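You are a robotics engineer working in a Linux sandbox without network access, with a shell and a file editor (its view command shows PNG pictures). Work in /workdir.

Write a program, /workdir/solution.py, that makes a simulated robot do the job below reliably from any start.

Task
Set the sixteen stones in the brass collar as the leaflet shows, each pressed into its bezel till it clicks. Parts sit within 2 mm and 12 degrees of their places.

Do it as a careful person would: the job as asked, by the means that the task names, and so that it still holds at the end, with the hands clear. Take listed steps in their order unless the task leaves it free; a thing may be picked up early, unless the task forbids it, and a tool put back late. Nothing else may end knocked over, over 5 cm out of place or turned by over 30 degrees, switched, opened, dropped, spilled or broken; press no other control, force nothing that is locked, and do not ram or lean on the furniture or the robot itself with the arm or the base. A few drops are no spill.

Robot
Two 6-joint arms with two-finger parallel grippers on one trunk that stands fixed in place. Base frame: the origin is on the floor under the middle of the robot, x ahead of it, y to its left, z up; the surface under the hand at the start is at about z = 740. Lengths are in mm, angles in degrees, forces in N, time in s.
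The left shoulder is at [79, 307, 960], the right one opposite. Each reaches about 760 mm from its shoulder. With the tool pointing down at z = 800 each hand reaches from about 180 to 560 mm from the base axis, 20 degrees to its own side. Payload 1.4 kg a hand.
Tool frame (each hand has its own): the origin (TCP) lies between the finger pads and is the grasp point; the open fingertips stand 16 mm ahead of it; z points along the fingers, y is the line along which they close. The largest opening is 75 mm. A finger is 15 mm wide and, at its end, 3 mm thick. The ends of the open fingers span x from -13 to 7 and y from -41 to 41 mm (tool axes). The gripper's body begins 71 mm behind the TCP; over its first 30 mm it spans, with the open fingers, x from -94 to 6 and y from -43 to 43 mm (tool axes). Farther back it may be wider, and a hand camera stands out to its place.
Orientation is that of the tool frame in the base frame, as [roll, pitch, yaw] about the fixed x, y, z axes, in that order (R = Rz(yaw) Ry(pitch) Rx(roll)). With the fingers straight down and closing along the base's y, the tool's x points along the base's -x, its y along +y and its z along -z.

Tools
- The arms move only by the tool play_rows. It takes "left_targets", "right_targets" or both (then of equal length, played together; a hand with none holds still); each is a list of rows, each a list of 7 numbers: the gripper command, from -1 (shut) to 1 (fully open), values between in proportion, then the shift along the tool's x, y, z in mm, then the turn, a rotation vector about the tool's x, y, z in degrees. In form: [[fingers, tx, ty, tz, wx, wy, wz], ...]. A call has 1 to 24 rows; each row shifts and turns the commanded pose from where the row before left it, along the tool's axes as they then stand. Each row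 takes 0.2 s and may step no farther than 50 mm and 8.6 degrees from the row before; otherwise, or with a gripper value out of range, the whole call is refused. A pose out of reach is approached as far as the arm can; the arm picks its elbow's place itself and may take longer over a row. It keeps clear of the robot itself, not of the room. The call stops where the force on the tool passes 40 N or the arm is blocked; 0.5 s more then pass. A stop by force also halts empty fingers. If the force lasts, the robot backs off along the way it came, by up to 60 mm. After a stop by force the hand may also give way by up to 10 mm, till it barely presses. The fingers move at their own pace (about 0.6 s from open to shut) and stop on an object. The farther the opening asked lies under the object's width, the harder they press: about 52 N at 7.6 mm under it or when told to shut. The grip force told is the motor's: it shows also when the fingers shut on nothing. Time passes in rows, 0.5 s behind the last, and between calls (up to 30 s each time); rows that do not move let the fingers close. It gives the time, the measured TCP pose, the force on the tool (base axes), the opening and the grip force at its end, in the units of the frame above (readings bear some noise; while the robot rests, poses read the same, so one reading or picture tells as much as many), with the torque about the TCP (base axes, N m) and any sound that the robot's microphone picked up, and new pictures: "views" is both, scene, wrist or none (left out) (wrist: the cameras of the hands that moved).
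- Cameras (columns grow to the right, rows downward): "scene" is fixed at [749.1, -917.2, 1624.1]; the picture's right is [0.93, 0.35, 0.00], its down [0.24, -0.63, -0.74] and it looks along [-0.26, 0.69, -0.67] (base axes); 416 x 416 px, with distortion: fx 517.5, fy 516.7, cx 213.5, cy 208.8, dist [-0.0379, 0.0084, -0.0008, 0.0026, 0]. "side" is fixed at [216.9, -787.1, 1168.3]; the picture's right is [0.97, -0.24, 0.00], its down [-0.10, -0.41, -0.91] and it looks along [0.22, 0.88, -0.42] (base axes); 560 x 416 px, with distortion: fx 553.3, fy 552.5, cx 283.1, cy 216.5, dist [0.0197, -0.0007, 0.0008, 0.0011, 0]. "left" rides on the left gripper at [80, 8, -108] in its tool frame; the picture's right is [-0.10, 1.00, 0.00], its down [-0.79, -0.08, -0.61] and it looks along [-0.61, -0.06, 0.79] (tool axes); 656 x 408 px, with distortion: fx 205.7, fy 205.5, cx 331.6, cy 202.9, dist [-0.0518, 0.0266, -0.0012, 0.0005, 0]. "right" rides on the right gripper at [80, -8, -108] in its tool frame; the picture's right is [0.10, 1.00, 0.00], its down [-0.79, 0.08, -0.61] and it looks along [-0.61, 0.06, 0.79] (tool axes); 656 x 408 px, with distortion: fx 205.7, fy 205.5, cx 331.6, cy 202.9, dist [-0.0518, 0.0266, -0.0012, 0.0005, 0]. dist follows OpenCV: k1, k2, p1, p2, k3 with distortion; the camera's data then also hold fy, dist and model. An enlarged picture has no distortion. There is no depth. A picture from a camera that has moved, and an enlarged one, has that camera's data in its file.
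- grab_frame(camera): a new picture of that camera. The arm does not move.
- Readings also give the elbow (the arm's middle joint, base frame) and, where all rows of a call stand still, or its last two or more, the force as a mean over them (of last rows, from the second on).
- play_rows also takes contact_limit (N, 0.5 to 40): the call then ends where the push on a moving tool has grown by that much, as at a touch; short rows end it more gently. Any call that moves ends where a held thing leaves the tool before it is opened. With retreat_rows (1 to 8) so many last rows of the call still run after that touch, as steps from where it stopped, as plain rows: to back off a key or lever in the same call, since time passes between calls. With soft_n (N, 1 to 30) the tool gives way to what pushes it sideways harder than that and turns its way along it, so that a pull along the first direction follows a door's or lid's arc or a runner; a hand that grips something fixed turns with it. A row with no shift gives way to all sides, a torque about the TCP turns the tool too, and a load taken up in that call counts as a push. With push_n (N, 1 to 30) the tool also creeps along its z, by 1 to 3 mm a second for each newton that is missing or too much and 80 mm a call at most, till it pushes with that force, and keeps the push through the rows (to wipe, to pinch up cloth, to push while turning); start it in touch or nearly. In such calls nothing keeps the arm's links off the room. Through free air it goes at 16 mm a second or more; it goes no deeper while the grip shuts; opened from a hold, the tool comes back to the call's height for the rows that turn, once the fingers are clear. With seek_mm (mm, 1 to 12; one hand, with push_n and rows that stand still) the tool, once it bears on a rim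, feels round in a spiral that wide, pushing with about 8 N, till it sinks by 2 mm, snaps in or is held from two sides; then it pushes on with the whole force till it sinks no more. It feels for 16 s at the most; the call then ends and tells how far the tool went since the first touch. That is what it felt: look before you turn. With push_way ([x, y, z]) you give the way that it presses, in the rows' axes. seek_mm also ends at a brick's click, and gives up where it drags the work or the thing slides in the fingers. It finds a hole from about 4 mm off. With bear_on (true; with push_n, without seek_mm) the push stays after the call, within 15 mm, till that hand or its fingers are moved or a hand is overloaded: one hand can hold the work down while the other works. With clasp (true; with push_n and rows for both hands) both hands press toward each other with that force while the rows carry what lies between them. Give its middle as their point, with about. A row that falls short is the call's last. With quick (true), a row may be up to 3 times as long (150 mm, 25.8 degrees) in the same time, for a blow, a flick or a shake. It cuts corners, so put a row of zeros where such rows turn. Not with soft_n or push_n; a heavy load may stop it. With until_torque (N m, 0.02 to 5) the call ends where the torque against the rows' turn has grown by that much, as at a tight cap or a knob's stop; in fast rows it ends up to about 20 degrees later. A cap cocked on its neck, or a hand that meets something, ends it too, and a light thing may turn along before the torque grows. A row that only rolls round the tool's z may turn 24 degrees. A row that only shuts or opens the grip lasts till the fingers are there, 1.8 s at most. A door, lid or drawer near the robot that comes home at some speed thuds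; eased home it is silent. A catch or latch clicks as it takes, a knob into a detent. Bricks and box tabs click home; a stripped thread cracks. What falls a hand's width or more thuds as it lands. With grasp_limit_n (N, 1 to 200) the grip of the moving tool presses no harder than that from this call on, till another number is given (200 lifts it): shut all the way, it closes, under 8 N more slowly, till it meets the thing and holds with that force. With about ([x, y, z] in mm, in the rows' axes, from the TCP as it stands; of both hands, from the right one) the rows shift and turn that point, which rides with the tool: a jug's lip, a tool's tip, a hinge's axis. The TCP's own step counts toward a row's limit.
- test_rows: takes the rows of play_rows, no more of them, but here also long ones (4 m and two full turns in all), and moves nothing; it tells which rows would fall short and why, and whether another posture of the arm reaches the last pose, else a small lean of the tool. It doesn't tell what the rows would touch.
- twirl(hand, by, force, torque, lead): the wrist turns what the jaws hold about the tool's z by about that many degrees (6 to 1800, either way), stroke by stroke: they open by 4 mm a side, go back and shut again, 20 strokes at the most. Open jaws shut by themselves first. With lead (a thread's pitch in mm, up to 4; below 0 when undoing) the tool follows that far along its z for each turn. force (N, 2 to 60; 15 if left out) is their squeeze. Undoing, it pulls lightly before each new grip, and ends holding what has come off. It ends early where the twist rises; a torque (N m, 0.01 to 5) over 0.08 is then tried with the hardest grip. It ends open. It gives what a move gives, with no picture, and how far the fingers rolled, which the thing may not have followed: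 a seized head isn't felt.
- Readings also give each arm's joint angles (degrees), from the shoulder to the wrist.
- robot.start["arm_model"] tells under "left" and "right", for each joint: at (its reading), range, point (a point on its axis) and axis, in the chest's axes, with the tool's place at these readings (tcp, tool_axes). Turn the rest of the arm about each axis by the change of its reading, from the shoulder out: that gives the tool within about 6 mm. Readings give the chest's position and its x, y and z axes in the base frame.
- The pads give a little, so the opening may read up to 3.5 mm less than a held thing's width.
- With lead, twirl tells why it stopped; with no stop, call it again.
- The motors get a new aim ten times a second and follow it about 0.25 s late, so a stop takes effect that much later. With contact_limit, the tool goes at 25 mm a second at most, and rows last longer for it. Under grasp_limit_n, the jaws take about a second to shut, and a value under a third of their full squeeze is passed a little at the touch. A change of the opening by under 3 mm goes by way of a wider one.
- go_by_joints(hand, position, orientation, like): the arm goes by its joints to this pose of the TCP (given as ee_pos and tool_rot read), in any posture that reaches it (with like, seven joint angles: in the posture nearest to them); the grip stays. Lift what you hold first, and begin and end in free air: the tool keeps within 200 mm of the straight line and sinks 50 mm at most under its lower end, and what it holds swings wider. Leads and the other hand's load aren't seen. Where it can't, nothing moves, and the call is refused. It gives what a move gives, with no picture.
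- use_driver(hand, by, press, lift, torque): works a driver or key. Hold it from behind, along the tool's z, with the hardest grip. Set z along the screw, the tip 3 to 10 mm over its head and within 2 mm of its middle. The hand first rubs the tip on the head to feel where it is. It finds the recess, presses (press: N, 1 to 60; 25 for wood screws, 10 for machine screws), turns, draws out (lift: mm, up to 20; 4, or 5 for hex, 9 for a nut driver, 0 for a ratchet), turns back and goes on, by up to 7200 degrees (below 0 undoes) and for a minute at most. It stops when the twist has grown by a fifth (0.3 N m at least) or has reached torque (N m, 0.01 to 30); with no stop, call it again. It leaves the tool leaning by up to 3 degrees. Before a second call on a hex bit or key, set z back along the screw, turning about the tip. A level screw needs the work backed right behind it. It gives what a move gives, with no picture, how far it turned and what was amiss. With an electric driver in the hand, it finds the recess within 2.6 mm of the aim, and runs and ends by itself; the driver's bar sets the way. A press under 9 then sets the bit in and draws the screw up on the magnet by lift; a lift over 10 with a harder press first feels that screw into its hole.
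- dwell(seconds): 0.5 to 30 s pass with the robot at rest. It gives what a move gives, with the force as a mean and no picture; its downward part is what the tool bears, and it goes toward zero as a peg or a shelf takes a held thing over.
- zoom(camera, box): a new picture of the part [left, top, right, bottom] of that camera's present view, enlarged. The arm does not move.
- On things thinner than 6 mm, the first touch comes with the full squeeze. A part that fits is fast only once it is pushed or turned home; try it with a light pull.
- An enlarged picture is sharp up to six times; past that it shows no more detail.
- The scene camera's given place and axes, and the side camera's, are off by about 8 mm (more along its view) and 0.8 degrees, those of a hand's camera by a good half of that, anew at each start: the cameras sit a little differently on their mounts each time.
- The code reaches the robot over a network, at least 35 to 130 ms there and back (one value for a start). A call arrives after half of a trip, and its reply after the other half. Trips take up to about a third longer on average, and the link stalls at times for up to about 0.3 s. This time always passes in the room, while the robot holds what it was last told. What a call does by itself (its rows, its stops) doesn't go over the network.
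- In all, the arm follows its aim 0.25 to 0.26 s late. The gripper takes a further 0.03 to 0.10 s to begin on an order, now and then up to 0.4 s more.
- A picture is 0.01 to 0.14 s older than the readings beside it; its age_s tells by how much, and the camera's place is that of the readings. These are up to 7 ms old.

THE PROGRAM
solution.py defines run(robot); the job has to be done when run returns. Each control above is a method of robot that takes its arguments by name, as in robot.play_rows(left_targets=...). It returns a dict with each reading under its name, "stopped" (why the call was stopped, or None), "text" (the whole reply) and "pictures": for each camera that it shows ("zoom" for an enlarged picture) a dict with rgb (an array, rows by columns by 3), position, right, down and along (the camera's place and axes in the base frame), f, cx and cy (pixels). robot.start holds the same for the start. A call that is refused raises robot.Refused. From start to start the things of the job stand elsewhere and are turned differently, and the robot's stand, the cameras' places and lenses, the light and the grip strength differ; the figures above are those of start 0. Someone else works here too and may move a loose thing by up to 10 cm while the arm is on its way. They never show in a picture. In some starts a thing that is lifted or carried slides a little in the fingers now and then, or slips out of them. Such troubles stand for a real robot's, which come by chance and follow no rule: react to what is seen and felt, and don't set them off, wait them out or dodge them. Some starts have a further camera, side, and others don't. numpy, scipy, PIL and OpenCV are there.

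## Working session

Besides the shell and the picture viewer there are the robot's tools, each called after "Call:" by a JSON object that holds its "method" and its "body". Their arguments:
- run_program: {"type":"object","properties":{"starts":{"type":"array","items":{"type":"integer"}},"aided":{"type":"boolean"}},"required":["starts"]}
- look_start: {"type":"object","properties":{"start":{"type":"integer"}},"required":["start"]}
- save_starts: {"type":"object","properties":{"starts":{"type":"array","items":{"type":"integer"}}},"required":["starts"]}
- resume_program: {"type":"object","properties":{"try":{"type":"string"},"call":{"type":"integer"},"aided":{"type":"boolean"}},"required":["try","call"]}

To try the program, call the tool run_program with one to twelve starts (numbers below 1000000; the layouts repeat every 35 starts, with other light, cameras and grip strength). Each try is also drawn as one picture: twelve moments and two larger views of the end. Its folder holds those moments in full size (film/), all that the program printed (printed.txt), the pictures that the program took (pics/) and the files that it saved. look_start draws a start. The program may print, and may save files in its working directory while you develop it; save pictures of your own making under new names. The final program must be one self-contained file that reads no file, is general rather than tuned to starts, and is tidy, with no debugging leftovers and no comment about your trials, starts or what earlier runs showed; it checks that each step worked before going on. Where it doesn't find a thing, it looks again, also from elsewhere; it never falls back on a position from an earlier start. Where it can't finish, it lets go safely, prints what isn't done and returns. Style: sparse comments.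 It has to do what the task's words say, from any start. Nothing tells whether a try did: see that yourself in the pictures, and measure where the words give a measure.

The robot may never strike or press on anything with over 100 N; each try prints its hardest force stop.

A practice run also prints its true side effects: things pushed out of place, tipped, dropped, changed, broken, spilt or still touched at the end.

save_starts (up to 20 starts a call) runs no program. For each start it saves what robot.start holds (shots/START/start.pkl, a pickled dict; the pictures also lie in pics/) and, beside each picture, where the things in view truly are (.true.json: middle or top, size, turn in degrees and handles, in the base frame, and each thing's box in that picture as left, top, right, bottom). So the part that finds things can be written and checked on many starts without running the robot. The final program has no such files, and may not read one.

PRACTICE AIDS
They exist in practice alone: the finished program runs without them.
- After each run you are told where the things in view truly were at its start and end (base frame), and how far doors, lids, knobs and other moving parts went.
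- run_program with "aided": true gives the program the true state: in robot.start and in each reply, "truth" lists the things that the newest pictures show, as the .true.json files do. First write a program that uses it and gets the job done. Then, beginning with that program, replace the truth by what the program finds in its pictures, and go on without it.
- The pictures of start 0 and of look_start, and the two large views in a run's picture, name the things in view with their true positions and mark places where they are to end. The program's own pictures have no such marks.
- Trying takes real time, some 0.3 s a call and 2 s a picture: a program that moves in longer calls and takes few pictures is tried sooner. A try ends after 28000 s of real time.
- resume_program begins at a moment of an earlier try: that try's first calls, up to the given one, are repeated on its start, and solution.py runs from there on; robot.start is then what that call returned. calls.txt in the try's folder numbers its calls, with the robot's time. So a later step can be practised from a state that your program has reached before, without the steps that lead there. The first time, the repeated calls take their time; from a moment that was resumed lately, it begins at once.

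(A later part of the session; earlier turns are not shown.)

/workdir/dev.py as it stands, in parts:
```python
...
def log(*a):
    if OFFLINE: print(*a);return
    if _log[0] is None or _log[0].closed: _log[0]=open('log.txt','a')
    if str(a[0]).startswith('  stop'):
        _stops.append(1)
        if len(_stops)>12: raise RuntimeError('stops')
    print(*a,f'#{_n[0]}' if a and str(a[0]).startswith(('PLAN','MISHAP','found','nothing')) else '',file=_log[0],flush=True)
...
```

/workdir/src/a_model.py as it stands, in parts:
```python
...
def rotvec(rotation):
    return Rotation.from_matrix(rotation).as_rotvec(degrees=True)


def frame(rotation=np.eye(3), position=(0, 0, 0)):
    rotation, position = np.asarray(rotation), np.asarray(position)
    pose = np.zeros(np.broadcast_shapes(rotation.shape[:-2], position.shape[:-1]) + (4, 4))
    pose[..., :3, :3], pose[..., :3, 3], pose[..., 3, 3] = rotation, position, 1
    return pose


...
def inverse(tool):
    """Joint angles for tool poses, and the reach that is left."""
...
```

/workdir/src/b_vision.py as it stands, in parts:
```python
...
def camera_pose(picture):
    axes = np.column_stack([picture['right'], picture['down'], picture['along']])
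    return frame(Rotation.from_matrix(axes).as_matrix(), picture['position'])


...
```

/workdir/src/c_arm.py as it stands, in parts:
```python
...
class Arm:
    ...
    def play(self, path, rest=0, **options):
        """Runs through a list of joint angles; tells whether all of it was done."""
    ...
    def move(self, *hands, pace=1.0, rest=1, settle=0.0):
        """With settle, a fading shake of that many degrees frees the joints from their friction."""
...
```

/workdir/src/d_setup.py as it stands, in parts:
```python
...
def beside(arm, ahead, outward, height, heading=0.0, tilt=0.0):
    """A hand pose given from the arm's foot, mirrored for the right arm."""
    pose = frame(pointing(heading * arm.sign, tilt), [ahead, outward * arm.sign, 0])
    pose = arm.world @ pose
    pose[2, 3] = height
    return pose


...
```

```bash
cd /workdir && cat src/c_arm.py src/d_setup.py
```

```text
# ---------------------------------------------------------------- an arm

# joint offsets, shift and turn of the collar, shift and turn of the camera on its mount
ERROR_SIZES = np.array([1, 1, 1, 3, 3, 3, 30, 30, 3, 3, 6, 6, 6, .5, .5, .5])
SHAKE = np.array([.35, 1, -1, 1, 1, 1])
# degrees that the joints give way for a newton pressed down, by the lever in millimetres
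GIVE = np.degrees(1e-3 / np.array([80, 80, 80, 16, 16, 16]))


class Arm:
    def __init__(self, robot, side, collar):
        self.robot, self.side = robot, side
        self.sign = 1 if side == 'left' else -1
        self.foot = frame(position=np.array(robot.start['chest position']) + [60, 300 * self.sign, 0])
        self.collar, self.sightings, self.clicks = collar, [], 0
        self.take_reading(robot.start)
        self.aim = self.reading
        self.gap = self.reply[side + '_finger_gap']
        self.lens = robot.start['pictures'][side]
        self.given_mount = inv(self.foot @ self.aim) @ camera_pose(self.lens)
        self.tip_seen = apply(inv(self.given_mount), TIP)[0]
        self.adopt(np.zeros(len(ERROR_SIZES)))

    # -- what the readings mean

    def model(self, errors):
        world = inv(self.collar @ frame(rot_about(2, errors[9]), errors[6:9])) @ self.foot
        mount = frame(position=errors[10:13]) @ self.given_mount @ frame(rot(errors[13:16]))
        return errors[:6], world, mount

    def adopt(self, errors):
        self.errors = errors
        self.offsets, self.world, self.mount = self.model(errors)
        self.tip = frame(position=apply(self.mount, self.tip_seen)[0])
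        self.eye = inv(self.tip) @ self.mount

    def learn(self, view, middle):
        """Refits the joint and camera errors, given a view whose pose the collar has shown."""
        self.sightings.append((view.angles, view.pose, middle))
        angles, poses, middles = map(np.array, zip(*self.sightings))
        weights = 200 / np.maximum(norm(poses[:, :3, 3] - middles, axis=1, keepdims=True), 200)

        def misfit(errors):
            offsets, world, mount = self.model(errors)
            wrong = world @ forward(angles + offsets) @ mount @ inv(poses)
            shifts = apply(wrong, middles[:, None])[:, 0] - middles
            return np.r_[(np.c_[shifts, 3 * rotvec(wrong[:, :3, :3])] * weights).ravel() / .7, errors / ERROR_SIZES]

        fit = least_squares(misfit, self.errors, loss='soft_l1', x_scale=ERROR_SIZES, max_nfev=20)
        self.adopt(fit.x)
        self.residual = fit.fun[:-len(ERROR_SIZES)].reshape(-1, 6) * .7 / weights / [1, 1, 1, 3, 3, 3]  #D

    def take_reading(self, reply):
        rotation = Rotation.from_euler('xyz', reply[self.side + '_tool_rot'], degrees=True).as_matrix()
        self.reply, self.reading = reply, inv(self.foot) @ frame(rotation, reply[self.side + '_ee_pos'])
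        self.listen(reply)

    def listen(self, reply):
        self.clicks += any(line.startswith('heard') and 'snap' in line for line in reply['text'].splitlines())

    def hand_at(self, angles):
        return self.world @ forward(angles + self.offsets) @ self.tip

    def hand(self):
        return self.hand_at(inverse(self.reading)[0])

    def aimed_hand(self):
        return self.hand_at(inverse(self.aim)[0])

    def joints(self, hand):
        return inverse(inv(self.world) @ hand @ inv(self.tip))[0] - self.offsets

    def room(self, hand):
        """How far poses keep ahead of the robot's own plate and trunk."""
        x, _, z = np.moveaxis(apply(self.foot @ inv(self.world) @ hand, OUTERMOST), -1, 0)
        return (x - np.interp(z, (860, 900), (172, 125))).min(-1)

    def ease(self, hand):
        """How far poses lie within the arm's limits, in degrees; below 0 they are out of reach."""
        angles, spare = inverse(inv(self.world) @ hand @ inv(self.tip))
        base, shoulder, elbow, wrist, yaw, roll = np.moveaxis(angles - self.offsets, -1, 0)
        limits = [elbow - 34, 160 - elbow, 84 - abs(wrist), 80 - abs(yaw), 113 - abs(roll), 75 - abs(base),
                  self.room(hand) / 3]
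        return np.where(spare > 0, np.min(limits, 0), -99)

    def distance(self, hands):
        return np.abs(self.joints(hands) - inverse(self.aim)[0]).max(-1)

    def opening(self):
        return self.reply[self.side + '_finger_gap']

    # -- moving

    def play(self, path, rest=0, **options):
        """Runs through a list of joint angles; tells whether all of it was done."""
        grip, rows = float(np.clip(self.gap / 37.5 - 1, -1, 1)), []
        for angles in path:
            goal = forward(angles)
            shift, turn = goal[:3, 3] - self.aim[:3, 3], rotvec(self.aim[:3, :3].T @ goal[:3, :3])
            count = int(max(norm(shift) / 49.5, norm(turn) / 8.5)) + 1
            for _ in range(count):
                step = shift @ self.aim[:3, :3] / count
                rows.append([grip, *step.tolist(), *(turn / count).tolist()])
                self.aim = self.aim @ frame(rot(turn / count), step)
        rows += [[grip] + [0.0] * 6] * rest
        for first in range(0, len(rows), 24):
            self.take_reading(self.robot.play_rows(**{self.side + '_targets': rows[first:first + 24]}, **options))
            hear(self)  #D
            if self.reply['stopped'] or 'out of reach' in self.reply['text']:
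                log('  stop', self.side, self.reply['stopped'], [x[55:150] for x in self.reply['text'].split('\n') if 'reach' in x])  #D
                self.aim = self.reading
                return False
        return True

    def route(self, hands, pace=1.0):
        """Joint angles, row by row, for a smooth way from the present aim through the poses."""
        corners = [inverse(self.aim)[0]] + [self.joints(hand) for hand in hands]
        parts, dense = np.linspace(0, 1, 41)[1:], [corners[:1]]
        for start, end in zip(corners, corners[1:]):
            poses = self.hand_at(start + np.outer(parts, end - start))
            first, last = self.hand_at(np.array([start, end]))[:, :3, 3]
            line = first + np.outer(parts, last - first)
            if norm(last - first) < 80 and np.abs(end - start).max() < 25:
                poses[:, :3, 3] = line
            poses[:, 2, 3] = np.maximum(poses[:, 2, 3], line[:, 2])
            poses[:-1, 0, 3] -= np.minimum(self.room(poses[:-1]), 0)
            dense.append(self.joints(poses))
        dense = np.vstack(dense)
        tools = forward(dense)
        steps = inv(tools[:-1]) @ tools[1:]
        cost = np.maximum(norm(steps[:, :3, 3], axis=1) / 45, norm(rotvec(steps[:, :3, :3]), axis=1) / 8)
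        done = np.r_[0, np.cumsum(cost + 1e-9)]
        count = int(done[-1] * np.pi / 2 / pace + 2.5)
        marks = done[-1] * (1 - np.cos(np.pi * np.arange(1, count + 1) / count)) / 2
        return np.column_stack([np.interp(marks, done, joint) for joint in dense.T])

    def move(self, *hands, pace=1.0, rest=1, settle=0.0):
        """With settle, a fading shake of that many degrees frees the joints from their friction."""
        path = list(self.route(hands, pace))
        if settle:
            count = 6 + int(10 * settle)
            path += [path[-1] + SHAKE * settle * (1 - i / count) * (-1) ** i for i in range(count + 1)]
        done = self.play(path, 0 if settle else rest)
        if settle or norm(self.reading[:3, 3] - self.aim[:3, 3]) > 9:
            self.aim = self.reading
        return done

    def travel(self, goal, level=45.0, **options):
        """Up, across and down, with the fingertips at least that high on the way."""
        for ahead in (0, 30):
            here = frame(position=(ahead, 0, ahead / 4)) @ self.aimed_hand()
            ways = [raised(pose, level - pose[2, 3]) for pose in (here, goal) if pose[2, 3] < level - 1]
            if self.move(*[here][:ahead], *ways, goal, **options) or self.distance(goal) < 6:
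                return

    def set_gap(self, gap, rest=2, **options):
        self.gap = gap
        return self.play([], rest, **options)

    def levers(self, point):
        """How a point that rides with the hand moves for a degree of each joint."""
        angles = inverse(self.reading)[0] + np.vstack([np.zeros(6), np.eye(6) * .01])
        places = apply(self.hand_at(angles), point)[:, 0]
        return (places[1:] - places[0]).T / .01

    def steer(self, point, goal, tolerance):
        """Brings a point of the hand to a goal, mostly by the wrist, whose joints stick least."""
        for _ in range(10):
            error = goal - apply(self.hand(), point)[0]
            if norm(error[:2]) < tolerance and abs(error[2]) < 1.8:
                return
            error[2] -= np.clip(error[2], -.8, .8)
            levers = self.levers(point) * [.15, .5, .1, 1, 1, 0]
            step = levers.T @ np.linalg.solve(levers @ levers.T + np.eye(3) * .05, .7 * error)
            self.play([inverse(self.aim)[0] + step * [.15, .5, .1, 1, 1, 0]])
        log('   steer left', error)  #D

    def bear_down(self, shift, *forces):
        """Shifts the aim, then lays it so far below that the tips press with those forces, one after the other."""
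        path = list(self.route([frame(position=shift) @ self.aimed_hand()]))
        give = -np.degrees(self.levers(np.zeros(3))[2]) * GIVE
        return self.play(path + [path[-1] + give * force for force in forces])

    # -- seeing

    def enlarge(self, local, width):
        """A picture about that many millimetres wide round a point that is given in the camera's frame."""
        size, f = np.array(self.lens['rgb'].shape[1::-1]), self.lens['f']
        box = size * np.clip(width * f / local[2] / size[0], 1 / 6, 1)
        centre = local[:2] / local[2] * f + [self.lens['cx'], self.lens['cy']]
        corner = np.clip(centre - box / 2, 0, size - box)
        reply = self.robot.zoom(camera=self.side, box=[int(v) for v in (*corner, *(corner + box))])
        self.listen(reply)
        note(reply)  #D
        return reply['pictures']['zoom']

    def look(self, target, width):
        picture = self.enlarge(apply(inv(self.hand() @ self.eye), target)[0], width)
        before = self.hand()  #D
        self.reading = inv(self.foot) @ camera_pose(picture) @ inv(self.given_mount)
        self.creep = (self.hand() - before)[:3, 3]  #D
        hand = self.hand()
        view = View(picture, hand @ self.eye,
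                    [apply(hand, piece) for piece in finger_pieces(self.opening()) + [GRIPPER_BODY]])
        view.angles, view.hand = inverse(self.reading)[0], hand
        return view

    def viewpoints(self, target, distances):
        """Hand poses in reach that show a point clear of the fingers."""
        bearing = azimuth(target - self.world[:3, 3])
        options = grid(np.arange(-100, 101, 20) + bearing, range(-30, 46, 15), (-.6, 0, .6), (.15, .4), distances)
        heading, tilt, aside, ahead, distance = options.T
        rotations = pointing(heading, tilt)
        spot = self.eye[:3, 3] + unit(np.c_[-ahead, aside, np.ones_like(ahead)]) * distance[:, None]
        hands = frame(rotations, target - np.einsum('nij,nj->ni', rotations, spot))
        points = apply(hands, np.vstack(finger_pieces(75) + [GRIPPER_BODY, CAMERA_BOX]))
        clear = (points[..., 2].min(1) > 44) & (points[..., 0].max(1) < 70)
        own = (hands[:, 0, 3] - self.world[0, 3] > 170) & (self.sign * (hands[:, 1, 3] - self.world[1, 3]) > -420)
        return hands[clear & own & (self.ease(hands) > 3)]


# ---------------------------------------------------------------- getting one's bearings

class Trouble(Exception):
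    pass


def beside(arm, ahead, outward, height, heading=0.0, tilt=0.0):
    """A hand pose given from the arm's foot, mirrored for the right arm."""
    pose = frame(pointing(heading * arm.sign, tilt), [ahead, outward * arm.sign, 0])
    pose = arm.world @ pose
    pose[2, 3] = height
    return pose


def park(arm):
    arm.travel(beside(arm, 190, 170, 120, 40), 70)


def calibrate_tips(arm):
    """Finds the fingertips in the camera's frame; two openings give their distance."""
    eye, local = arm.eye[:3, 3], apply(inv(arm.eye), np.array([-2.0, 0, -1]))[0]
    for aside in (100, 30, 170, -40, 230, 65, 135, 0):
        arm.travel(frame(pointing(0, 0), [-300, aside * arm.sign, 45]), 70)
        ends, gaps = [], []
        for gap in (68, 10):
            arm.set_gap(gap, 5)
            ends.append(finger_ends(View(arm.enlarge(local, 115), arm.eye)))
            gaps.append(arm.opening())
        if any(end is None for end in ends):
            log('tips none')  #D
            continue
        (wide, narrow), middles = np.diff(ends, axis=1)[:, 0], np.mean(ends, 1)
        scale = (gaps[0] - gaps[1]) / (wide[1] - narrow[1])
        log('tips', arm.side, middles.ravel(), scale, wide, narrow * scale - [0, gaps[1], 0])  #D
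        if abs(scale - 1) < .3 and norm(middles[0] - middles[1]) < 1 and abs(wide[2]) < 3.5:
            arm.tip_seen = apply(inv(arm.eye), eye + (middles.mean(0) - eye) * scale)[0]
            return arm.adopt(arm.errors)
    raise Trouble(f'the {arm.side} fingertips are not to be made out')


def sight_collar(arm, slack):
    view = arm.look(COLLAR_MIDDLE, 300)
    before = view.pose  #D
    middle = align_to_collar(view, slack, least=150)
    if middle is not None:
        arm.learn(view, middle)
        log(' sight', view.angles, view.quality, apply(view.pose @ inv(before), middle)[0] - middle) if 0 else 0  #D
    else:  #D
        log(' sight failed', view.angles, getattr(view, 'quality', None))  #D
    return middle is not None


def locate_collar(arm, guess, spread):
    for ahead, outward, heading in ((300, -170, -15), (380, -280, 0), (380, -40, -30), (300, -330, 20)):
        arm.collar = guess
        arm.adopt(arm.errors)
        arm.travel(beside(arm, ahead, outward, 230, heading, 35), rest=2)
        score, pose = find_collar(arm.look(COLLAR_MIDDLE, 350 + 2 * spread), np.eye(4), spread, range(-24, 25, 4))
        log('collar', score, (arm.collar @ pose)[:3, 3], rotvec(pose[:3, :3]))  #D
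        arm.collar = guess @ pose
        arm.adopt(arm.errors)
        if score > .4 and sight_collar(arm, 25):
            return
    raise Trouble('the collar is not to be found')


def calibrate_joints(arm):
    """Looks at the collar from postures that differ as much as can be."""
    hands = arm.viewpoints(COLLAR_MIDDLE, (210, 260, 320, 380))
    postures = arm.joints(hands) * [2, 2, 2, 1.5, 2, 1]
    chosen = [0]
    for _ in range(11):
        chosen.append(norm(postures[:, None] - postures[chosen[1:] or chosen], axis=2).min(1).argmax())
    chosen = chosen[1:]
    while chosen:
        nearest = chosen[arm.distance(hands[chosen]).argmin()]
        chosen.remove(nearest)
        arm.travel(hands[nearest], 70, rest=2)
        sight_collar(arm, 30 if len(arm.sightings) < 5 else 12)
    log('errors', arm.errors, 'rms', np.sqrt((arm.residual ** 2).mean(0)), 'tip', arm.tip[:3, 3] - TIP, 't', arm.reply['time'])  #D
    if len(arm.sightings) < 6:
        raise Trouble(f'the {arm.side} hand sees too little of the collar')


def calibrated_arms(robot):
    guess, spread = frame(position=[630, 0, 752]), 220
    arms = [Arm(robot, side, guess) for side in ('left', 'right')]
    park(arms[1])
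    for arm in arms:
        locate_collar(arm, guess, spread)
        calibrate_tips(arm)
        calibrate_joints(arm)
        park(arm)
        guess, spread = arm.foot @ inv(arm.world), 50
    return arms
```

```bash
cd /workdir && cat src/e_plan.py
```

```text
# ---------------------------------------------------------------- choosing grasps

MARGINS = (0, 1, 2, 3, 5, 7)
TILTS = (-36, -28, -18, -8, 2, 12, 22, 30, 37, 43, 49, 53, 57)
DROP = RIM + 4 - FLOOR


class Relief:
    """Heights of all that the hands must keep off, widened by each of the margins."""
    CORNER, SIZE = AREA[0] - 160, (np.ptp(AREA, axis=0) + 320).astype(int)

    def __init__(self, solids):
        heights = np.full(self.SIZE[::-1], TABLE, np.float32)
        solids = [stacked((grid(*BOARD.T), 0)), stacked((grid(*EASEL.T), 300)), *solids]
        for solid in sorted(solids, key=lambda solid: solid[:, 2].max()):
            hull = cv2.convexHull((solid[:, :2] - self.CORNER).astype(np.float32))
            cv2.fillConvexPoly(heights, np.round(hull * 8).astype(np.int32), float(solid[:, 2].max()), shift=3)
        self.maps = np.dstack([cv2.dilate(heights, disc(2 * margin)) for margin in MARGINS])

    def heights(self, points):
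        x, y = np.moveaxis(np.clip(points[..., :2] - self.CORNER + .5, 0, self.SIZE - 1).astype(int), -1, 0)
        return self.maps[y, x]

    def crowding(self, points):
        """A cost for each set of points that rises as they come near to something."""
        clear = (points[..., 2:] > self.heights(points) - .6).all(-2)
        return np.array([np.inf, 4, 2.5, 1.5, .8, .25, 0])[clear.sum(-1)]

    def screens(self, eye, rays, place):
        """Which lines of sight meet something before they come to a stone's place."""
        blocked = False
        for height in (level_at(place, 2) if place[2] < 0 else 0) + np.arange(2, 15, 2.0):
            points = eye + rays * (height - eye[..., 2:]) / np.minimum(rays[..., 2:], -1e-3)
            before = ((points - place) * rays)[..., :2].sum(-1) < 0
            blocked = blocked | (before & (self.heights(points)[..., 1] > height))
        return blocked


def hand_points(narrow, wide):
    """Points of the hand and of the room that its fingers sweep between two openings."""
    depth, across, outward, sign = grid((0, 4, 8, 13, 19, 27), np.linspace(0, 1, 6), (0, .5, 1), (1, -1)).T
    width, thickness = (np.interp(depth, FINGER[:, 0], FINGER[:, i]) for i in (1, 2))
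    y = sign * (narrow[:, None] / 2 * (1 - outward) + (wide[:, None] / 2 + thickness) * outward)
    fingers = np.stack(np.broadcast_arrays(-across * width, y, -depth), -1)
    rest = np.vstack([GRIPPER_BODY, CAMERA_BOX])
    return np.concatenate([fingers, np.broadcast_to(rest, (len(y), *rest.shape))], 1)


def strain(arm, hands):
    """A cost for each pose that rises toward the arm's limits."""
    ease = np.minimum(arm.ease(hands), arm.ease(raised(hands, 25)) + 1)
    return np.where(ease > 1.5, .12 * np.maximum(10 - ease, 0) + (arm.joints(hands)[..., 4] / 50) ** 2, np.inf)


def contacts(stone, across):
    """Where jaws that close along those directions meet a stone: its wall's line, its width and the wobble."""
    wall, local = outline(stone.shape), across @ stone.pose[:3, :3]
    ways = unit(local[:, :2] + 1e-9)
    one, other = (softmax(sign * ways @ wall.T / .1, axis=1) @ wall for sign in (1, -1))
    skew = np.abs(((one - other) * ways[:, ::-1] * [1, -1]).sum(1))
    lines = np.stack([np.c_[(one + other) / 2, np.full(len(ways), z)] for z in (-4.4, -1.5, 1.4)], 1)
    return apply(stone.pose, lines), np.ptp(stone.solid() @ across.T, axis=0), .5 * skew + 8 * np.abs(local[:, 2])


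class Grasps:
    """The best grasp of a stone for each heading and tilt of a hand."""

    def __init__(self, arm, stone, relief):
        first = azimuth(stone.pose[:3, 2 if 25 < tilt_of(stone.pose) < 155 else 0])
        options = grid(first + np.arange(0, 360, 15), TILTS, range(-4, 13, 2), (0, 3.5), (8, 16))
        heading, tilt, ahead, lift, slack = options.T
        rotations = pointing(heading, tilt)
        lines, width, wobble = contacts(stone, rotations[:, :, 1])
        places = lines[:, 1] - rot_about(2, heading)[:, :, 0] * ahead[:, None]
        places[:, 2] = stone.solid()[:, 2].min() + lift + FINGER[0, 1] * np.sin(np.radians(np.maximum(-tilt, 0)))
        hands = frame(rotations, places)
        x, _, z = np.moveaxis(apply(inv(hands), lines), -1, 0)
        on_pad = np.clip(np.min([-x, -z, .73 * (FINGER[0, 1] + x - .94 * z)], 0), -1, 4.5).mean(1)
        costs = strain(arm, hands) + wobble + .2 * (width - width.min()) + .5 * (4.5 - on_pad) + .4 * lift + .5 * (slack < 10)
        for failed in stone.failed_grasps:
            costs += 2.5 * (norm(rotvec(rotations @ failed.T), axis=1) < 25)
        costs[on_pad < 1] = np.inf
        open_ = np.isfinite(costs)
        costs[open_] += relief.crowding(apply(hands[open_], hand_points(width[open_], (width + slack)[open_])))
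        rows = costs.reshape(24 * len(TILTS), -1)
        best = (rows.argmin(1) + np.arange(len(rows)) * rows.shape[1])[np.isfinite(rows.min(1))]
        self.hands, self.costs, self.tilts, self.wobble = hands[best], costs[best], tilt[best], wobble[best]
        self.widths, self.gaps, self.lifts = width[best], (width + slack)[best], lift[best]
        self.held = inv(self.hands) @ stone.pose


class Plan:
    """One grasp, and the hand's pose where it lets go."""

    def __init__(self, arm, stone, grasps, index, end, cost):
        self.arm, self.stone, self.end, self.cost = arm, stone, end, cost
        self.held, self.gap, self.width = grasps.held[index], grasps.gaps[index], grasps.widths[index]
        self.touches, self.wobble = grasps.lifts[index] == 0, grasps.wobble[index]


def plan_setting(arm, stone, grasps, relief, seat):
    """How to take an upright stone straight to its bezel, if that can be done."""
    if tilt_of(stone.pose) > 5 or not len(grasps.costs):
        return None
    turns = frame(rot_about(2, np.arange(0, 360, SYMMETRY[stone.shape] or 15)))
    ends = (raised(seat, DROP) @ turns)[None] @ inv(grasps.held)[:, None]
    usable = (grasps.wobble < 1) & ((grasps.tilts < 35) | stone.staged)
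    costs = np.where(usable, grasps.costs + ((grasps.tilts - 8) / 25) ** 2, np.inf)[:, None] + strain(arm, ends)
    costs += np.abs(wrapped(azimuth(ends[..., :3, 1]) - 90 - azimuth(COLLAR_MIDDLE + [120, 0, 0] - seat[:3, 3]))) / 90
    which, turn = np.nonzero(costs < costs.min() + 8)
    if not len(which):
        return None
    points = hand_points(grasps.widths[which], grasps.widths[which] + 9)
    costs = costs[which, turn] + .6 * relief.crowding(apply(raised(ends[which, turn], -1.5), points))
    if np.isfinite(costs).any():
        best = costs.argmin()
        return Plan(arm, stone, grasps, which[best], ends[which[best], turn[best]], costs[best])


def staging_spots(arm, relief):
    """A few level, free spots that both hands can reach."""
    spots = apply(arm.world @ inv(arm.foot), grid(range(340, 461, 10), range(-140, 141, 10), [0]))
    spots[:, 2] = level_at(spots)
    around = np.vstack([np.c_[circle(24) * radius, np.zeros(24)] for radius in range(0, 50, 7)])
    taken = relief.heights(spots[:, None] + around)[..., 2] != spots[:, 2:]
    merits = np.where(taken, norm(around, axis=1), 50).min(1) - .05 * np.abs(norm(spots - arm.world[:3, 3], axis=1) - 420)
    chosen = []
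    while len(chosen) < 4 and (not chosen or merits.max() > 30):
        chosen.append(spots[merits.argmax()])
        merits[norm(spots - chosen[-1], axis=1) < 50] = -99
    return chosen


def plan_put_down(arm, held, shape, relief):
    """For each hold, the cost and the hand's pose that leave a stone most upright, best turned and easy to take again."""
    heading, tilt = grid(range(0, 360, 15), TILTS[:-1]).T
    corner = FINGER[0, 1] * np.sin(np.radians(np.maximum(-tilt, 0)))
    ends = np.array([frame(pointing(heading, tilt), spot + np.outer(corner, [0, 0, 1])) for spot in staging_spots(arm, relief)])
    costs = strain(arm, ends) + relief.crowding(apply(ends, hand_points(np.array([12.0]), np.array([36.0]))[0]))
    extremes = costs.reshape(len(ends), 24, -1)[..., [0, -2]].sum(-1)
    next_flip = np.repeat(np.minimum(extremes, 8), len(TILTS) - 1)
    usable = np.isfinite(costs.ravel())
    ends, costs, next_flip = ends.reshape(-1, 4, 4)[usable], costs.ravel()[usable], next_flip[usable]
    poses = ends[None] @ held[:, None]
    leans = tilt_of(poses)
    falls = (poses[..., 2, :3] @ BODY[shape][::5].T).min(-1) + poses[..., 2, 3] - level_at(ends[:, :3, 3])
    turns = np.abs(wrapped(azimuth(poses[..., :3, 0]), SYMMETRY[shape] or 1e-6))
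    costs = costs + np.interp(leans, (0, 25, 45, 82, 95, 180), (0, 2, 10, 10, 12, 26)) + .25 * np.maximum(falls, 0)
    costs += np.where(leans < 45, turns / 25, next_flip / 2)
    return costs.min(1), ends[costs.argmin(1)]


def plan_relay(arm, stone, grasps, relief):
    """How to move a stone to a handy spot, where it can be grasped anew."""
    if not len(grasps.costs):
        return None
    costs, ends = plan_put_down(arm, grasps.held, stone.shape, relief)
    best = (costs + grasps.costs).argmin()
    return Plan(arm, stone, grasps, best, ends[best], costs[best] + grasps.costs[best])
```

```bash
cd /workdir && cat src/f_job.py
```

```text
# ---------------------------------------------------------------- the job

CARRY = 38.0
TIP_GAP = 1.0
YAW = np.array([[0, 0, 8.0]])
ANY_SHIFT = np.eye(3) * 4


class Mishap(Exception):
    """A stone isn't where, or as, it was thought to be."""


def framed(eyes, target, spots, width):
    """Which spots each camera pose shows well in a picture round the target, and how steeply."""
    local = apply(inv(eyes), np.vstack([target, spots]))
    flat = local[..., :2] / np.maximum(local[..., 2:], 1)
    middle, flat = flat[:, :1], flat[:, 1:]
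    inside = (abs(flat - middle) < width / local[:, :1, 2:] * [.46, .28]) & (abs(flat) < [1.45, .9])
    past_fingers = (flat[..., 1] < -.18) | (abs(flat[..., 0]) > .25 + flat[..., 1])
    steepness = unit(eyes[:, None, :3, 3] - spots)[..., 2]
    return steepness * (inside.all(-1) & past_fingers & (steepness > .65))


def sweep(arm, spots, width):
    """Views that together show the spots from above."""
    arm.gap = 0
    while len(spots):
        target = spots[norm(spots - spots[0], axis=1) < width / 2].mean(0)
        hands = arm.viewpoints(target, np.array([.55, .7, .9]) * width)
        shown = framed(hands @ arm.eye, target, spots, width)
        if shown.any():
            best = (shown.sum(1) + 30 * (shown[:, 0] > 0) - .1 * arm.distance(hands) + 99 * shown.any(1)).argmax()
            arm.travel(hands[best], 70, rest=2)
            yield arm.look(target, width)
            spots = spots[1:][shown[best, 1:] == 0]
        else:
            spots = spots[1:]


class Job:
    def __init__(self, arms):
        self.arms, self.busy = arms, None
        self.loose, self.filled = [], []
        self.collar, self.collar_lost = np.eye(4), False

    def use(self, arm):
        if self.busy not in (None, arm):
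            park(self.busy)
        self.busy = arm

    def seated(self):
        return [apply(bezel.seat, BODY[bezel.shape]) for bezel in self.filled]

    def relief(self, without=None):
        return Relief([apply(self.collar, solid) for solid in CUPS + LINKS + self.seated()]
                      + [stone.solid() for stone in self.loose if stone is not without])

    # -- finding stones

    def lacking(self, colour, shape):
        def count(things):
            return sum((thing.colour, thing.shape) == (colour, shape) for thing in things)

        return count(BEZELS) - count(self.filled) - count(self.loose)

    def wanted(self):
        return {colour for colour, shapes in SHAPES.items() for shape in shapes if self.lacking(colour, shape) > 0}

    def known(self, colour, place, within):
        places = [stone.place for stone in self.loose if stone.colour == colour]
        places += [(self.collar @ bezel.seat)[:3, 3] for bezel in self.filled if bezel.colour == colour]
        return any(norm((other - place)[:2]) < within for other in places)

    def inspect(self, arm, colour, place):
        """Looks at a place from several sides, till it is plain what lies there and how."""
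        self.use(arm)
        relief, outlines, stone, blanks = self.relief(), [], None, 0
        arm.gap, hands = 0, arm.viewpoints(place, (150, 190, 250, 320))
        eyes = (hands @ arm.eye)[:, :3, 3]
        rays = unit(place - eyes)
        costs = norm(place - eyes, axis=1) / 80 + 2 * relief.screens(eyes, unit(place - [0, 0, 9] - eyes), place)
        for slope in (.65, .55, .42, .42, .7)[:len(hands)]:
            best = (costs + 6 * np.abs(rays[:, 2] + slope) + arm.distance(hands) / 150).argmin()
            costs += 8 * np.maximum(rays @ rays[best] - .5, 0)
            arm.travel(hands[best], rest=2)
            seen = find_outline(arm.look(place, 100), colour, place, 15 if len(outlines) > 1 else 22, relief)
            blanks += seen is None
            if blanks == 2:
                break
            if seen is None:
                continue
            draw(seen[0], [], seen[1])  #D
            outlines.append(seen)
            place = meeting_point(outlines)
            if self.known(colour, place, 9):
                return None
            if len(outlines) > 1:
                stone, lead = identify(outlines, colour)
                if lead > .35:
                    break
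        if stone:
            report('found', stone, arm, len(outlines), round(lead, 2))  #D
            stone.settle()
            self.loose.append(stone)
        else:  #D
            log('nothing', colour, place, len(outlines))  #D
        return stone

    def search(self, near=None):
        """Looks for the stones that are missing, first round a place, then everywhere, and ever more closely."""
        spots = grid(np.arange(*AREA[:, 0], 20), np.arange(*AREA[:, 1], 20), [0])
        spots = spots[(level_at(spots) == 0) | (self.relief().heights(spots)[:, 0] < 0)]
        spots = spots[spots[:, 0] > self.arms[0].world[0, 3] + 130]
        rounds = [(spots, width) for width in (420, 330, 260)]
        if near is not None:
            rounds = [(spots[norm(spots - near, axis=1) < radius], width) for radius, width in ((55, 300), (135, 360))] + rounds
        for number, (spots, width) in enumerate(rounds):
            log('search', number, self.wanted(), 't', self.arms[0].reply['time'])  #D
            self.loose = [stone for stone in self.loose if self.lacking(stone.colour, stone.shape) >= 0]
            distances = np.array([norm(spots - arm.world[:3, 3], axis=1) for arm in self.arms])
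            for arm, own in sorted(zip(self.arms, distances == distances.min(0)), key=lambda pair: -pair[1].sum()):
                if own.any() and self.wanted():
                    self.use(arm)
                    hints = [hint for view in sweep(arm, spots[own], width) for hint in spot_stones(view)]
                    self.follow_up(arm, [hint for hint in hints if number or self.filled or not on_collar(hint[1])],
                                   spots[own])
            if not self.wanted():
                return

    def follow_up(self, arm, hints, spots):
        hints = [(colour, place) for colour, place in hints if norm(spots - place, axis=1).min() < 30]
        while hints := [hint for hint in hints if hint[0] in self.wanted() and not self.known(*hint, 15)]:
            colour, first = min(hints, key=lambda hint: norm(hint[1] - arm.hand()[:3, 3]) + 999 * on_collar(hint[1]))
            same = [hint[0] == colour and norm(hint[1] - first) < 12 for hint in hints]
            self.inspect(arm, colour, np.mean([hint[1] for hint in itertools.compress(hints, same)], 0))
            hints = [hint for hint, done in zip(hints, same) if not done]

    def find_again(self, arm, stone):
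        self.loose.remove(stone)
        found = self.inspect(arm, stone.colour, stone.place)
        if found is None:
            self.search(stone.place)
        elif norm(found.place - stone.place) < 15:
            found.failed_grasps, found.staged = stone.failed_grasps, stone.staged

    # -- handling them

    def take(self, plan):
        """Picks a stone up; returns its pose in the hand."""
        arm, stone, tips = plan.arm, plan.stone, np.zeros(3)
        hover = np.ptp(stone.solid()[:, 2]) + 10
        arm.gap = plan.gap
        arm.travel(raised(stone.pose @ inv(plan.held), hover), settle=.6)
        view = arm.look(stone.place, 90)
        seen = find_outline(view, stone.colour, stone.place, 14, self.relief(stone))
        if seen is None:
            raise Mishap('it is gone')
        pose, (misfit,) = fit_outlines([seen], stone.shape, stone.pose, YAW, ANY_SHIFT)
        draw(seen[0], [apply(pose, BODY[stone.shape])], seen[1])  #D
        keep('hover', view, stone, pose, arm)  #D
        log('  hover', pose[:3, 3] - stone.place, round(azimuth(pose[:3, 0]) - azimuth(stone.pose[:3, 0]), 1), round(misfit, 3))  #D
        if misfit > .19:
            stone.failed_grasps.append(arm.hand()[:3, :3])
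            raise Mishap('it lies otherwise')
        grasp = pose @ inv(plan.held)
        aim = grasp[:3, 3] + [0, 0, hover]
        arm.move(raised(grasp, hover), settle=.4)
        for _ in range(3):
            arm.steer(tips, aim, .8)
            arm.bear_down([0, 0, grasp[2, 3] - arm.hand()[2, 3]], *((1, 2, 3) if plan.touches else ()))
            error = apply(inv(frame(rot_about(2, azimuth(grasp[:3, 1]) - 90), grasp[:3, 3])), arm.hand()[:3, 3])[0]
            log('  touch', error, force(arm))  #D
            if (np.abs(error) < (2, 2, 4)).all():
                break
            aim[:2] -= np.clip((arm.hand() - grasp)[:2, 3], -3, 3) * .7
            arm.move(raised(grasp, hover), settle=.4)
        else:
            stone.failed_grasps.append(grasp[:3, :3])
            raise Mishap('the fingers are in the way of something')
        arm.set_gap(0, 5)
        if abs(arm.opening() + 1.5 - plan.width) > 2.5 + plan.wobble:
            log('  gap', arm.opening(), plan.width)  #D
            stone.failed_grasps.append(grasp[:3, :3])
            raise Mishap('it is not between the fingers')
        hand = arm.hand()
        held = inv(hand) @ pose
        held[1, 3] = plan.held[1, 3]
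        view = arm.look(pose[:3, 3], 90)
        keep('shut', view, stone, view.hand @ held, arm)  #D
        pose = follow(view, stone, view.hand @ held, 1.2)
        ray = unit(pose[:3, 3] - view.pose[:3, 3])
        under = apply(view.hand, np.vstack(finger_pieces(plan.width)))[:, 2].min() - apply(pose, BODY[stone.shape])[:, 2].min()
        log('  shut', arm.opening(), round(plan.width, 1), 'moved', (pose - view.hand @ held)[:3, 3], round(azimuth(pose[:3, 0]) - azimuth((view.hand @ held)[:3, 0]), 1), 'under', round(under, 1), 'ray', round(ray[2], 2), np.array(follow.quality) * 10, 'creep', arm.creep)  #D
        if plan.touches and abs(under) < 3:
            pose[:3, 3] += ray * ray[2] * (under - TIP_GAP) / (ray[2] ** 2 + .2)
        arm.move(raised(hand, CARRY - hand[2, 3]), pace=.6)
        return inv(view.hand) @ pose

    def check_hold(self, plan):
        if plan.arm.opening() < 5:
            raise Mishap('it has slipped out')

    def let_go(self, plan):
        plan.arm.set_gap(plan.width + 9, 3)
        plan.arm.move(raised(plan.arm.hand(), 16), pace=.6)

    def put_down(self, plan, held, end):
        arm, stone = plan.arm, plan.stone
        points = np.vstack([apply(held, BODY[stone.shape]), *finger_pieces(plan.width)])
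        end = raised(end, level_at(end[:3, 3]) - apply(end, points)[:, 2].min())
        arm.travel(raised(end, 12), CARRY, settle=.4)
        self.check_hold(plan)
        arm.bear_down([0, 0, end[2, 3] - arm.hand()[2, 3]], 1, 2)
        stone.pose, stone.failed_grasps, stone.staged = arm.hand() @ held, [], True
        self.let_go(plan)
        self.find_again(arm, stone)

    def sight_collar(self, view, others=()):
        """The collar's pose as this view shows it, or None."""
        pose, local = view.pose, inv(self.collar)
        view.pose = local @ pose
        others = [*others, *(stone.solid() for stone in self.loose if on_collar(stone.place))]
        found = align_to_collar(view, 6, self.seated() + [apply(local, other) for other in others], firmness=2)
        collar, view.pose = pose @ inv(view.pose), pose
        return None if found is None else collar

    def find_collar_again(self, arm):
        middle = apply(self.collar, COLLAR_MIDDLE)[0]
        hands = arm.viewpoints(middle, (260, 320))
        steepness = unit((hands @ arm.eye)[:, :3, 3] - middle)[:, 2]
        arm.gap = 0
        arm.travel(hands[(steepness - arm.distance(hands) / 900).argmax()], rest=2)
        self.collar = find_collar(arm.look(middle, 480), self.collar, 110, range(-30, 31, 3))[1]
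        collar = self.sight_collar(arm.look(apply(self.collar, COLLAR_MIDDLE)[0], 300))
        self.collar = on_board(self.collar if collar is None else collar, COLLAR_MIDDLE)
        log('collar again', self.collar[:3, 3], azimuth(self.collar[:3, 0]), collar is None)  #D

    def line_up(self, plan, held, bezel):
        """Brings the held stone just over its bezel; returns the seat's pose, or None if that can't be done."""
        arm, stone = plan.arm, plan.stone
        arm.travel(raised(plan.end @ plan.held @ inv(held), 4), CARRY, settle=.8)
        for attempt in range(8):
            self.check_hold(plan)
            view = arm.look(apply(self.collar, .7 * bezel.seat[:3, 3] + .3 * COLLAR_MIDDLE)[0], 200)
            keep('over', view, stone, view.hand @ held, arm)  #D
            pose = follow(view, stone, view.hand @ held, .4)
            slide = (inv(view.hand) @ pose - held)[:3, 3]
            collar = self.sight_collar(view, [apply(pose, BODY[stone.shape])])
            draw(view, [apply(collar if collar is not None else self.collar, cup) for cup in CUPS], big=True)  #D
            log('  over', slide, np.array(follow.quality) * 10, np.array(getattr(view, 'quality', [0, 0])) * [1, 10], 'creep', arm.creep)  #D
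            self.collar_lost = collar is None
            if norm(slide) > 1.5 or collar is None:
                return None
            seat = collar @ bezel.seat
            goal = seat[:3, 3] + [0, 0, DROP] + (SPOIL(bezel) if SPOIL else 0)
            error = goal - pose[:3, 3]
            twist = wrapped(azimuth(seat[:3, 0]) - azimuth(pose[:3, 0]), SYMMETRY[stone.shape] or 1e-6)
            log('    err', error, round(twist, 1), 'fix', (seat - bezel.seat)[:3, 3], rotvec(collar[:3, :3]))  #D
            if norm(error[:2]) < .5 + .1 * attempt and abs(error[2]) < 2.2 and abs(twist) < 2 + .3 * attempt:
                self.collar = on_board(collar, bezel.seat[:3, 3])
                stone.pose = pose
                report('  drop', stone, arm)  #D
                keep('drop', view, stone, pose - frame(position=(seat - bezel.seat)[:3, 3]) + np.eye(4), arm)  #D
                return seat
            if abs(twist) > 1.5:
                arm.move(nudged(view.hand, np.r_[error[:2], max(error[2] + 2, 0), 0, 0, twist], pose[:3, 3]), settle=.5)
            arm.steer(held[:3, 3] + slide, goal, .35)

    def press(self, arm, seat, newtons):
        """Presses with the shut fingertips; returns how far they stay above a seated stone's top."""
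        rotation, top = arm.hand()[:3, :3], seat[:3, 3] + [0, 0, HALF_HEIGHT]
        point = np.array([-np.interp(-rotation[2, 0], (-.35, 0, .35, .65), (10, 6, 3, 1.5)), 0, 0])
        hand = frame(rotation, top - rotation @ point)
        arm.set_gap(0, 3)
        arm.move(raised(hand, 9), settle=.4)
        arm.steer(point, top + [0, 0, 9], 1)
        arm.bear_down([0, 0, -9], *np.arange(2, newtons + 1, 2), newtons)
        above = apply(arm.hand(), point)[0, 2] - top[2]
        log('  press', apply(arm.hand(), point)[0] - top, force(arm))  #D
        arm.bear_down([0, 0, 0], -newtons / 2, -newtons)
        arm.move(raised(hand, 25))
        return above

    def lies_in(self, arm, stone, seat):
        seen = find_outline(arm.look(seat[:3, 3], 90), stone.colour, seat[:3, 3], 6, None)
        if seen is None:
            return False
        pose, (misfit,) = fit_outlines([seen], stone.shape, seat, YAW, np.eye(3)[:2] * 3)
        log('  lies in', (pose - seat)[:3, 3], round(misfit, 3))  #D
        return misfit < .25 and norm((pose - seat)[:3, 3]) < 2

    # -- the order of things

    def plan(self, bezel):
        """The cheapest way to set a stone, or else to move one; tells which it is."""
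        def choices(stones):
            for stone in stones:
                relief = self.relief(stone)
                yield from ((arm, stone, Grasps(arm, stone, relief), relief) for arm in self.arms)

        def cheapest(plans):
            return min(filter(None, plans), key=lambda plan: plan.cost, default=None)

        def near(places, within):
            return [stone for stone in self.loose if any(1e-6 < norm(stone.place - place) < within for place in places)]

        seat = self.collar @ bezel.seat
        fitting = [stone for stone in self.loose if (stone.colour, stone.shape) == (bezel.colour, bezel.shape)]
        in_the_way = near([seat[:3, 3]], 24)
        options = list(choices(in_the_way or fitting))
        if not in_the_way and (plan := cheapest(plan_setting(*option, seat) for option in options)):
            return plan, True
        plan = cheapest(plan_relay(*option) for option in options)
        plan = plan or cheapest(plan_relay(*option) for option in choices(near([s.place for s in in_the_way or fitting], 60)))
        if not plan:
            raise Trouble(f'no hand can get at a {bezel.name}')
        return plan, False

    def carry_out(self, plan, direct, bezel):
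        arm, stone = plan.arm, plan.stone
        held = self.take(plan)
        if not direct:
            return self.put_down(plan, held, plan.end)
        clicks = arm.clicks
        seat = self.line_up(plan, held, bezel)
        if seat is None:
            return self.put_down(plan, held, plan_put_down(arm, held[None], stone.shape, self.relief(stone))[1][0])
        self.let_go(plan)
        stone.pose = seat
        peek(self, arm, stone)  #D
        self.press(arm, seat, 8)
        if arm.clicks == clicks:
            if not self.lies_in(arm, stone, seat):
                raise Mishap('it has missed its bezel')
            if self.press(arm, seat, 16) > .5 and arm.clicks == clicks:
                raise Mishap('it has not clicked')
        self.loose.remove(stone)
        self.filled.append(bezel)

    def set_stone(self, bezel):
        for _ in range(14):
            if not any((stone.colour, stone.shape) == (bezel.colour, bezel.shape) for stone in self.loose):
                self.search()
            if self.collar_lost:
                self.find_collar_again(self.busy)
                self.collar_lost = False
            plan, direct = self.plan(bezel)
            log('PLAN', bezel.name, plan.arm.side, 'direct' if direct else 'relay', describe(plan), 't', max(arm.reply['time'] for arm in self.arms))  #D
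            self.use(plan.arm)
            try:
                self.carry_out(plan, direct, bezel)
            except Mishap as mishap:
                log('MISHAP', mishap)  #D
                self.let_go(plan)
                self.find_again(plan.arm, plan.stone)
            if bezel in self.filled:
                return
        raise Trouble(f'the {bezel.name} will not go in')
```

```bash
cd /workdir && cat > solution.py <<'F'
import sys; sys.path.insert(0,'/workdir')
from dev import *
def run(robot):
    np.set_printoptions(precision=2)
    arm=Arm(robot,'left',frame(position=[630,0,752]))
    def show(tag,reply,pic):
        R=Rotation.from_euler('xyz',reply['left_tool_rot'],degrees=True).as_matrix()
        T=frame(R,reply['left_ee_pos']);P=camera_pose(pic)@inv(arm.given_mount);d=inv(T)@P
        j=np.array(reply['left_joint angles'])
        log(tag,d[:3,3],rotvec(d[:3,:3]),pic.get('age_s'),reply['left_ee_pos'],np.array(pic['position']))
    log(robot.start['pictures']['left']['right'],robot.start['left_ee_pos'],robot.start['left_tool_rot'])
    rng=np.random.default_rng(0)
    for i in range(7):
        g=beside(arm,300+rng.uniform(-50,50),rng.uniform(-100,50),100,rng.uniform(-40,40),rng.uniform(0,30))
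        arm.move(g,rest=2) if i%2 else arm.move(g,settle=.6)
        r=arm.reply
        z=robot.zoom(camera='left',box=[200,100,400,220]);show('zoom',r,z['pictures']['zoom'])
        if i==0: log(list(z.keys()))
        r=robot.play_rows(left_targets=[[1,0,0,0,0,0,0]],views='wrist');show(' same',r,r['pictures']['left'])
        z=robot.zoom(camera='left',box=[200,100,400,220]);show(' zoom2',r,z['pictures']['zoom'])
F
```

```text
(no output)
```

Call:
{"method": "run_program", "body": {"starts": [0]}}

```text
start 0: the program ran to its end; ended at 34 s after 28 calls; force stops 0; side effects: none; picture: runs/028_start0/film.png
truly, at the start (base frame, mm): small round red stone middle [421.0, 13.0, 758.0], turned 63.0 degrees; square blue stone middle [355.0, -68.0, 746.0], turned 75.0 degrees; small round white stone middle [605.0, 203.0, 758.0], turned -115.0 degrees; large round red stone middle [349.0, 38.0, 746.0], turned -17.0 degrees; square blue stone middle [427.0, -249.0, 758.0], turned -64.0 degrees; small round red stone middle [427.0, 63.0, 758.0], turned 106.0 degrees; small round teal stone middle [445.0, 162.0, 758.0], turned -143.0 degrees; oval orange stone middle [374.0, 309.0, 746.0], turned -115.0 degrees; large round teal stone middle [368.0, -202.0, 746.0], turned 43.0 degrees; oval blue stone middle [641.0, -264.0, 758.0], turned 10.0 degrees; teardrop teal stone middle [492.0, 286.0, 758.0], turned -89.0 degrees; oval blue stone middle [466.0, -343.0, 746.0], turned -30.0 degrees; large round teal stone middle [540.0, 307.0, 746.0], turned -95.0 degrees; oval orange stone middle [600.0, -200.0, 758.0], turned 159.0 degrees; small round teal stone middle [523.0, -342.0, 746.0], turned -74.0 degrees; brass collar middle [550.0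, 5.0, 754.0], turned -90.0 degrees
truly, at the end (base frame, mm): small round red stone middle [421.0, 13.0, 758.0], turned 63.0 degrees; square blue stone middle [355.0, -68.0, 746.0], turned 75.0 degrees; small round white stone middle [605.0, 203.0, 758.0], turned -115.0 degrees; large round red stone middle [349.0, 38.0, 746.0], turned -17.0 degrees; small round white stone middle [587.0, 310.0, 746.0], turned -14.0 degrees; square blue stone middle [427.0, -249.0, 758.0], turned -64.0 degrees; small round red stone middle [427.0, 63.0, 758.0], turned 106.0 degrees; small round teal stone middle [445.0, 162.0, 758.0], turned -143.0 degrees; oval orange stone middle [374.0, 309.0, 746.0], turned -115.0 degrees; large round teal stone middle [368.0, -202.0, 746.0], turned 43.0 degrees; oval blue stone middle [641.0, -264.0, 758.0], turned 10.0 degrees; teardrop teal stone middle [492.0, 286.0, 758.0], turned -89.0 degrees; oval blue stone middle [466.0, -343.0, 746.0], turned -30.0 degrees; large round teal stone middle [540.0, 307.0, 746.0], turned -95.0 degrees; oval orange stone middle [600.0, -200.0, 758.0], turned 159.0 degrees; small round teal stone middle [523.0, -342.0, 746.0], turned -74.0 degrees
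```

```bash
cd /workdir && cat runs/028_start0/log.txt
```

```text
[0.1  1.   0.01] [293.9, 408.6, 961.5] [179.5, -0.3, -180.0] 
zoom [0.39 0.44 0.2 ] [-0.08 -0.01 -0.05] 0.03 [379.4, 236.9, 868.3] [319.5 292.3 974.7] 
['stopped', 'text', '3.21 times; it has an f, cx and cy of its own', 'pictures'] 
 same [0.26 0.43 0.21] [-0.08 -0.01 -0.05] 0.04 [379.3, 237.0, 868.3] [319.5 292.3 974.7] 
 zoom2 [0.26 0.43 0.21] [-0.08 -0.01 -0.05] 0.033 [379.3, 237.0, 868.3] [319.5 292.3 974.7] 
zoom [-0.48  0.31  0.06] [-0.04 -0.02 -0.04] 0.049 [391.9, 335.1, 868.5] [278.8 328.  939.4] 
 same [-0.57  0.31  0.09] [-0.04 -0.02 -0.05] 0.039 [391.8, 335.2, 868.5] [278.8 328.1 939.4] 
 zoom2 [-0.57  0.31  0.09] [-0.04 -0.02 -0.05] 0.032 [391.8, 335.2, 868.5] [278.8 328.1 939.4] 
zoom [-1.01 -0.14 -0.05] [ 0.02 -0.06 -0.01] 0.02 [370.5, 342.6, 866.9] [295.6 316.6 974.2] 
 same [-1.01 -0.14 -0.05] [ 0.02 -0.06 -0.01] 0.02 [370.5, 342.6, 866.9] [295.6 316.6 974.2] 
 zoom2 [-1.01 -0.14 -0.05] [ 0.02 -0.06 -0.01] 0.024 [370.5, 342.6, 866.9] [295.6 316.6 974.2] 
zoom [-0.64 -0.21 -0.1 ] [ 0.   -0.02 -0.04] 0.034 [398.5, 209.0, 869.6] [311.9 189.3 969.5] 
 same [-0.68 -0.13 -0.11] [ 0.01 -0.02 -0.04] 0.034 [398.5, 208.9, 869.6] [311.9 189.3 969.5] 
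 zoom2 [-0.68 -0.13 -0.11] [ 0.01 -0.02 -0.04] 0.027 [398.5, 208.9, 869.6] [311.9 189.3 969.5] 
zoom [-0.01  0.05 -0.04] [-0.01 -0.03 -0.  ] 0.027 [399.0, 280.3, 869.7] [304.1 316.8 957. ] 
 same [-0.01  0.05 -0.04] [-0.01 -0.03 -0.  ] 0.027 [399.0, 280.3, 869.7] [304.1 316.8 957. ] 
 zoom2 [-0.01  0.05 -0.04] [-0.01 -0.03 -0.  ] 0.03 [399.0, 280.3, 869.7] [304.1 316.8 957. ] 
zoom [-0.6  -0.14  0.01] [ 0.04 -0.04 -0.05] 0.039 [315.1, 220.0, 870.6] [205.8 202.4 945.4] 
 same [-0.69 -0.16  0.04] [ 0.04 -0.04 -0.04] 0.03 [315.0, 220.0, 870.6] [205.8 202.4 945.4] 
 zoom2 [-0.69 -0.16  0.04] [ 0.04 -0.04 -0.04] 0.043 [315.0, 220.0, 870.6] [205.8 202.4 945.4] 
zoom [-0.65 -0.3  -0.02] [ 0.07 -0.02 -0.07] 0.021 [369.9, 256.4, 869.4] [271.1 184.8 923.8] 
 same [-0.6  -0.29  0.07] [ 0.07 -0.02 -0.08] 0.021 [369.9, 256.4, 869.5] [271.1 184.8 923.8] 
 zoom2 [-0.6  -0.29  0.07] [ 0.07 -0.02 -0.08] 0.047 [369.9, 256.4, 869.5] [271.1 184.8 923.8] 
```

```bash
cd /workdir && cat > solution.py <<'F'
import sys; sys.path.insert(0,'/workdir')
from dev import *
def run(robot):
    np.set_printoptions(precision=2)
    arm=Arm(robot,'left',frame(position=[630,0,752]))
    arm.move(beside(arm,300,0,100,10,10),settle=.6)
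    j=inverse(arm.aim)[0]
    for i in range(14):
        j=j+([0,0,0,0,0,3] if i<7 else [0,0,0,.3,0,0])
        arm.play([j],rest=1)
        r=arm.reply
        z=robot.zoom(camera='left',box=[200,100,400,220])['pictures']['zoom']
        P=inv(arm.foot)@camera_pose(z)@inv(arm.given_mount)
        log(inverse(arm.reading)[0],inverse(P)[0],(inv(arm.reading)@P)[:3,3],r['left_joint angles'],r['chest position'])
F
```

```text
(no output)
```

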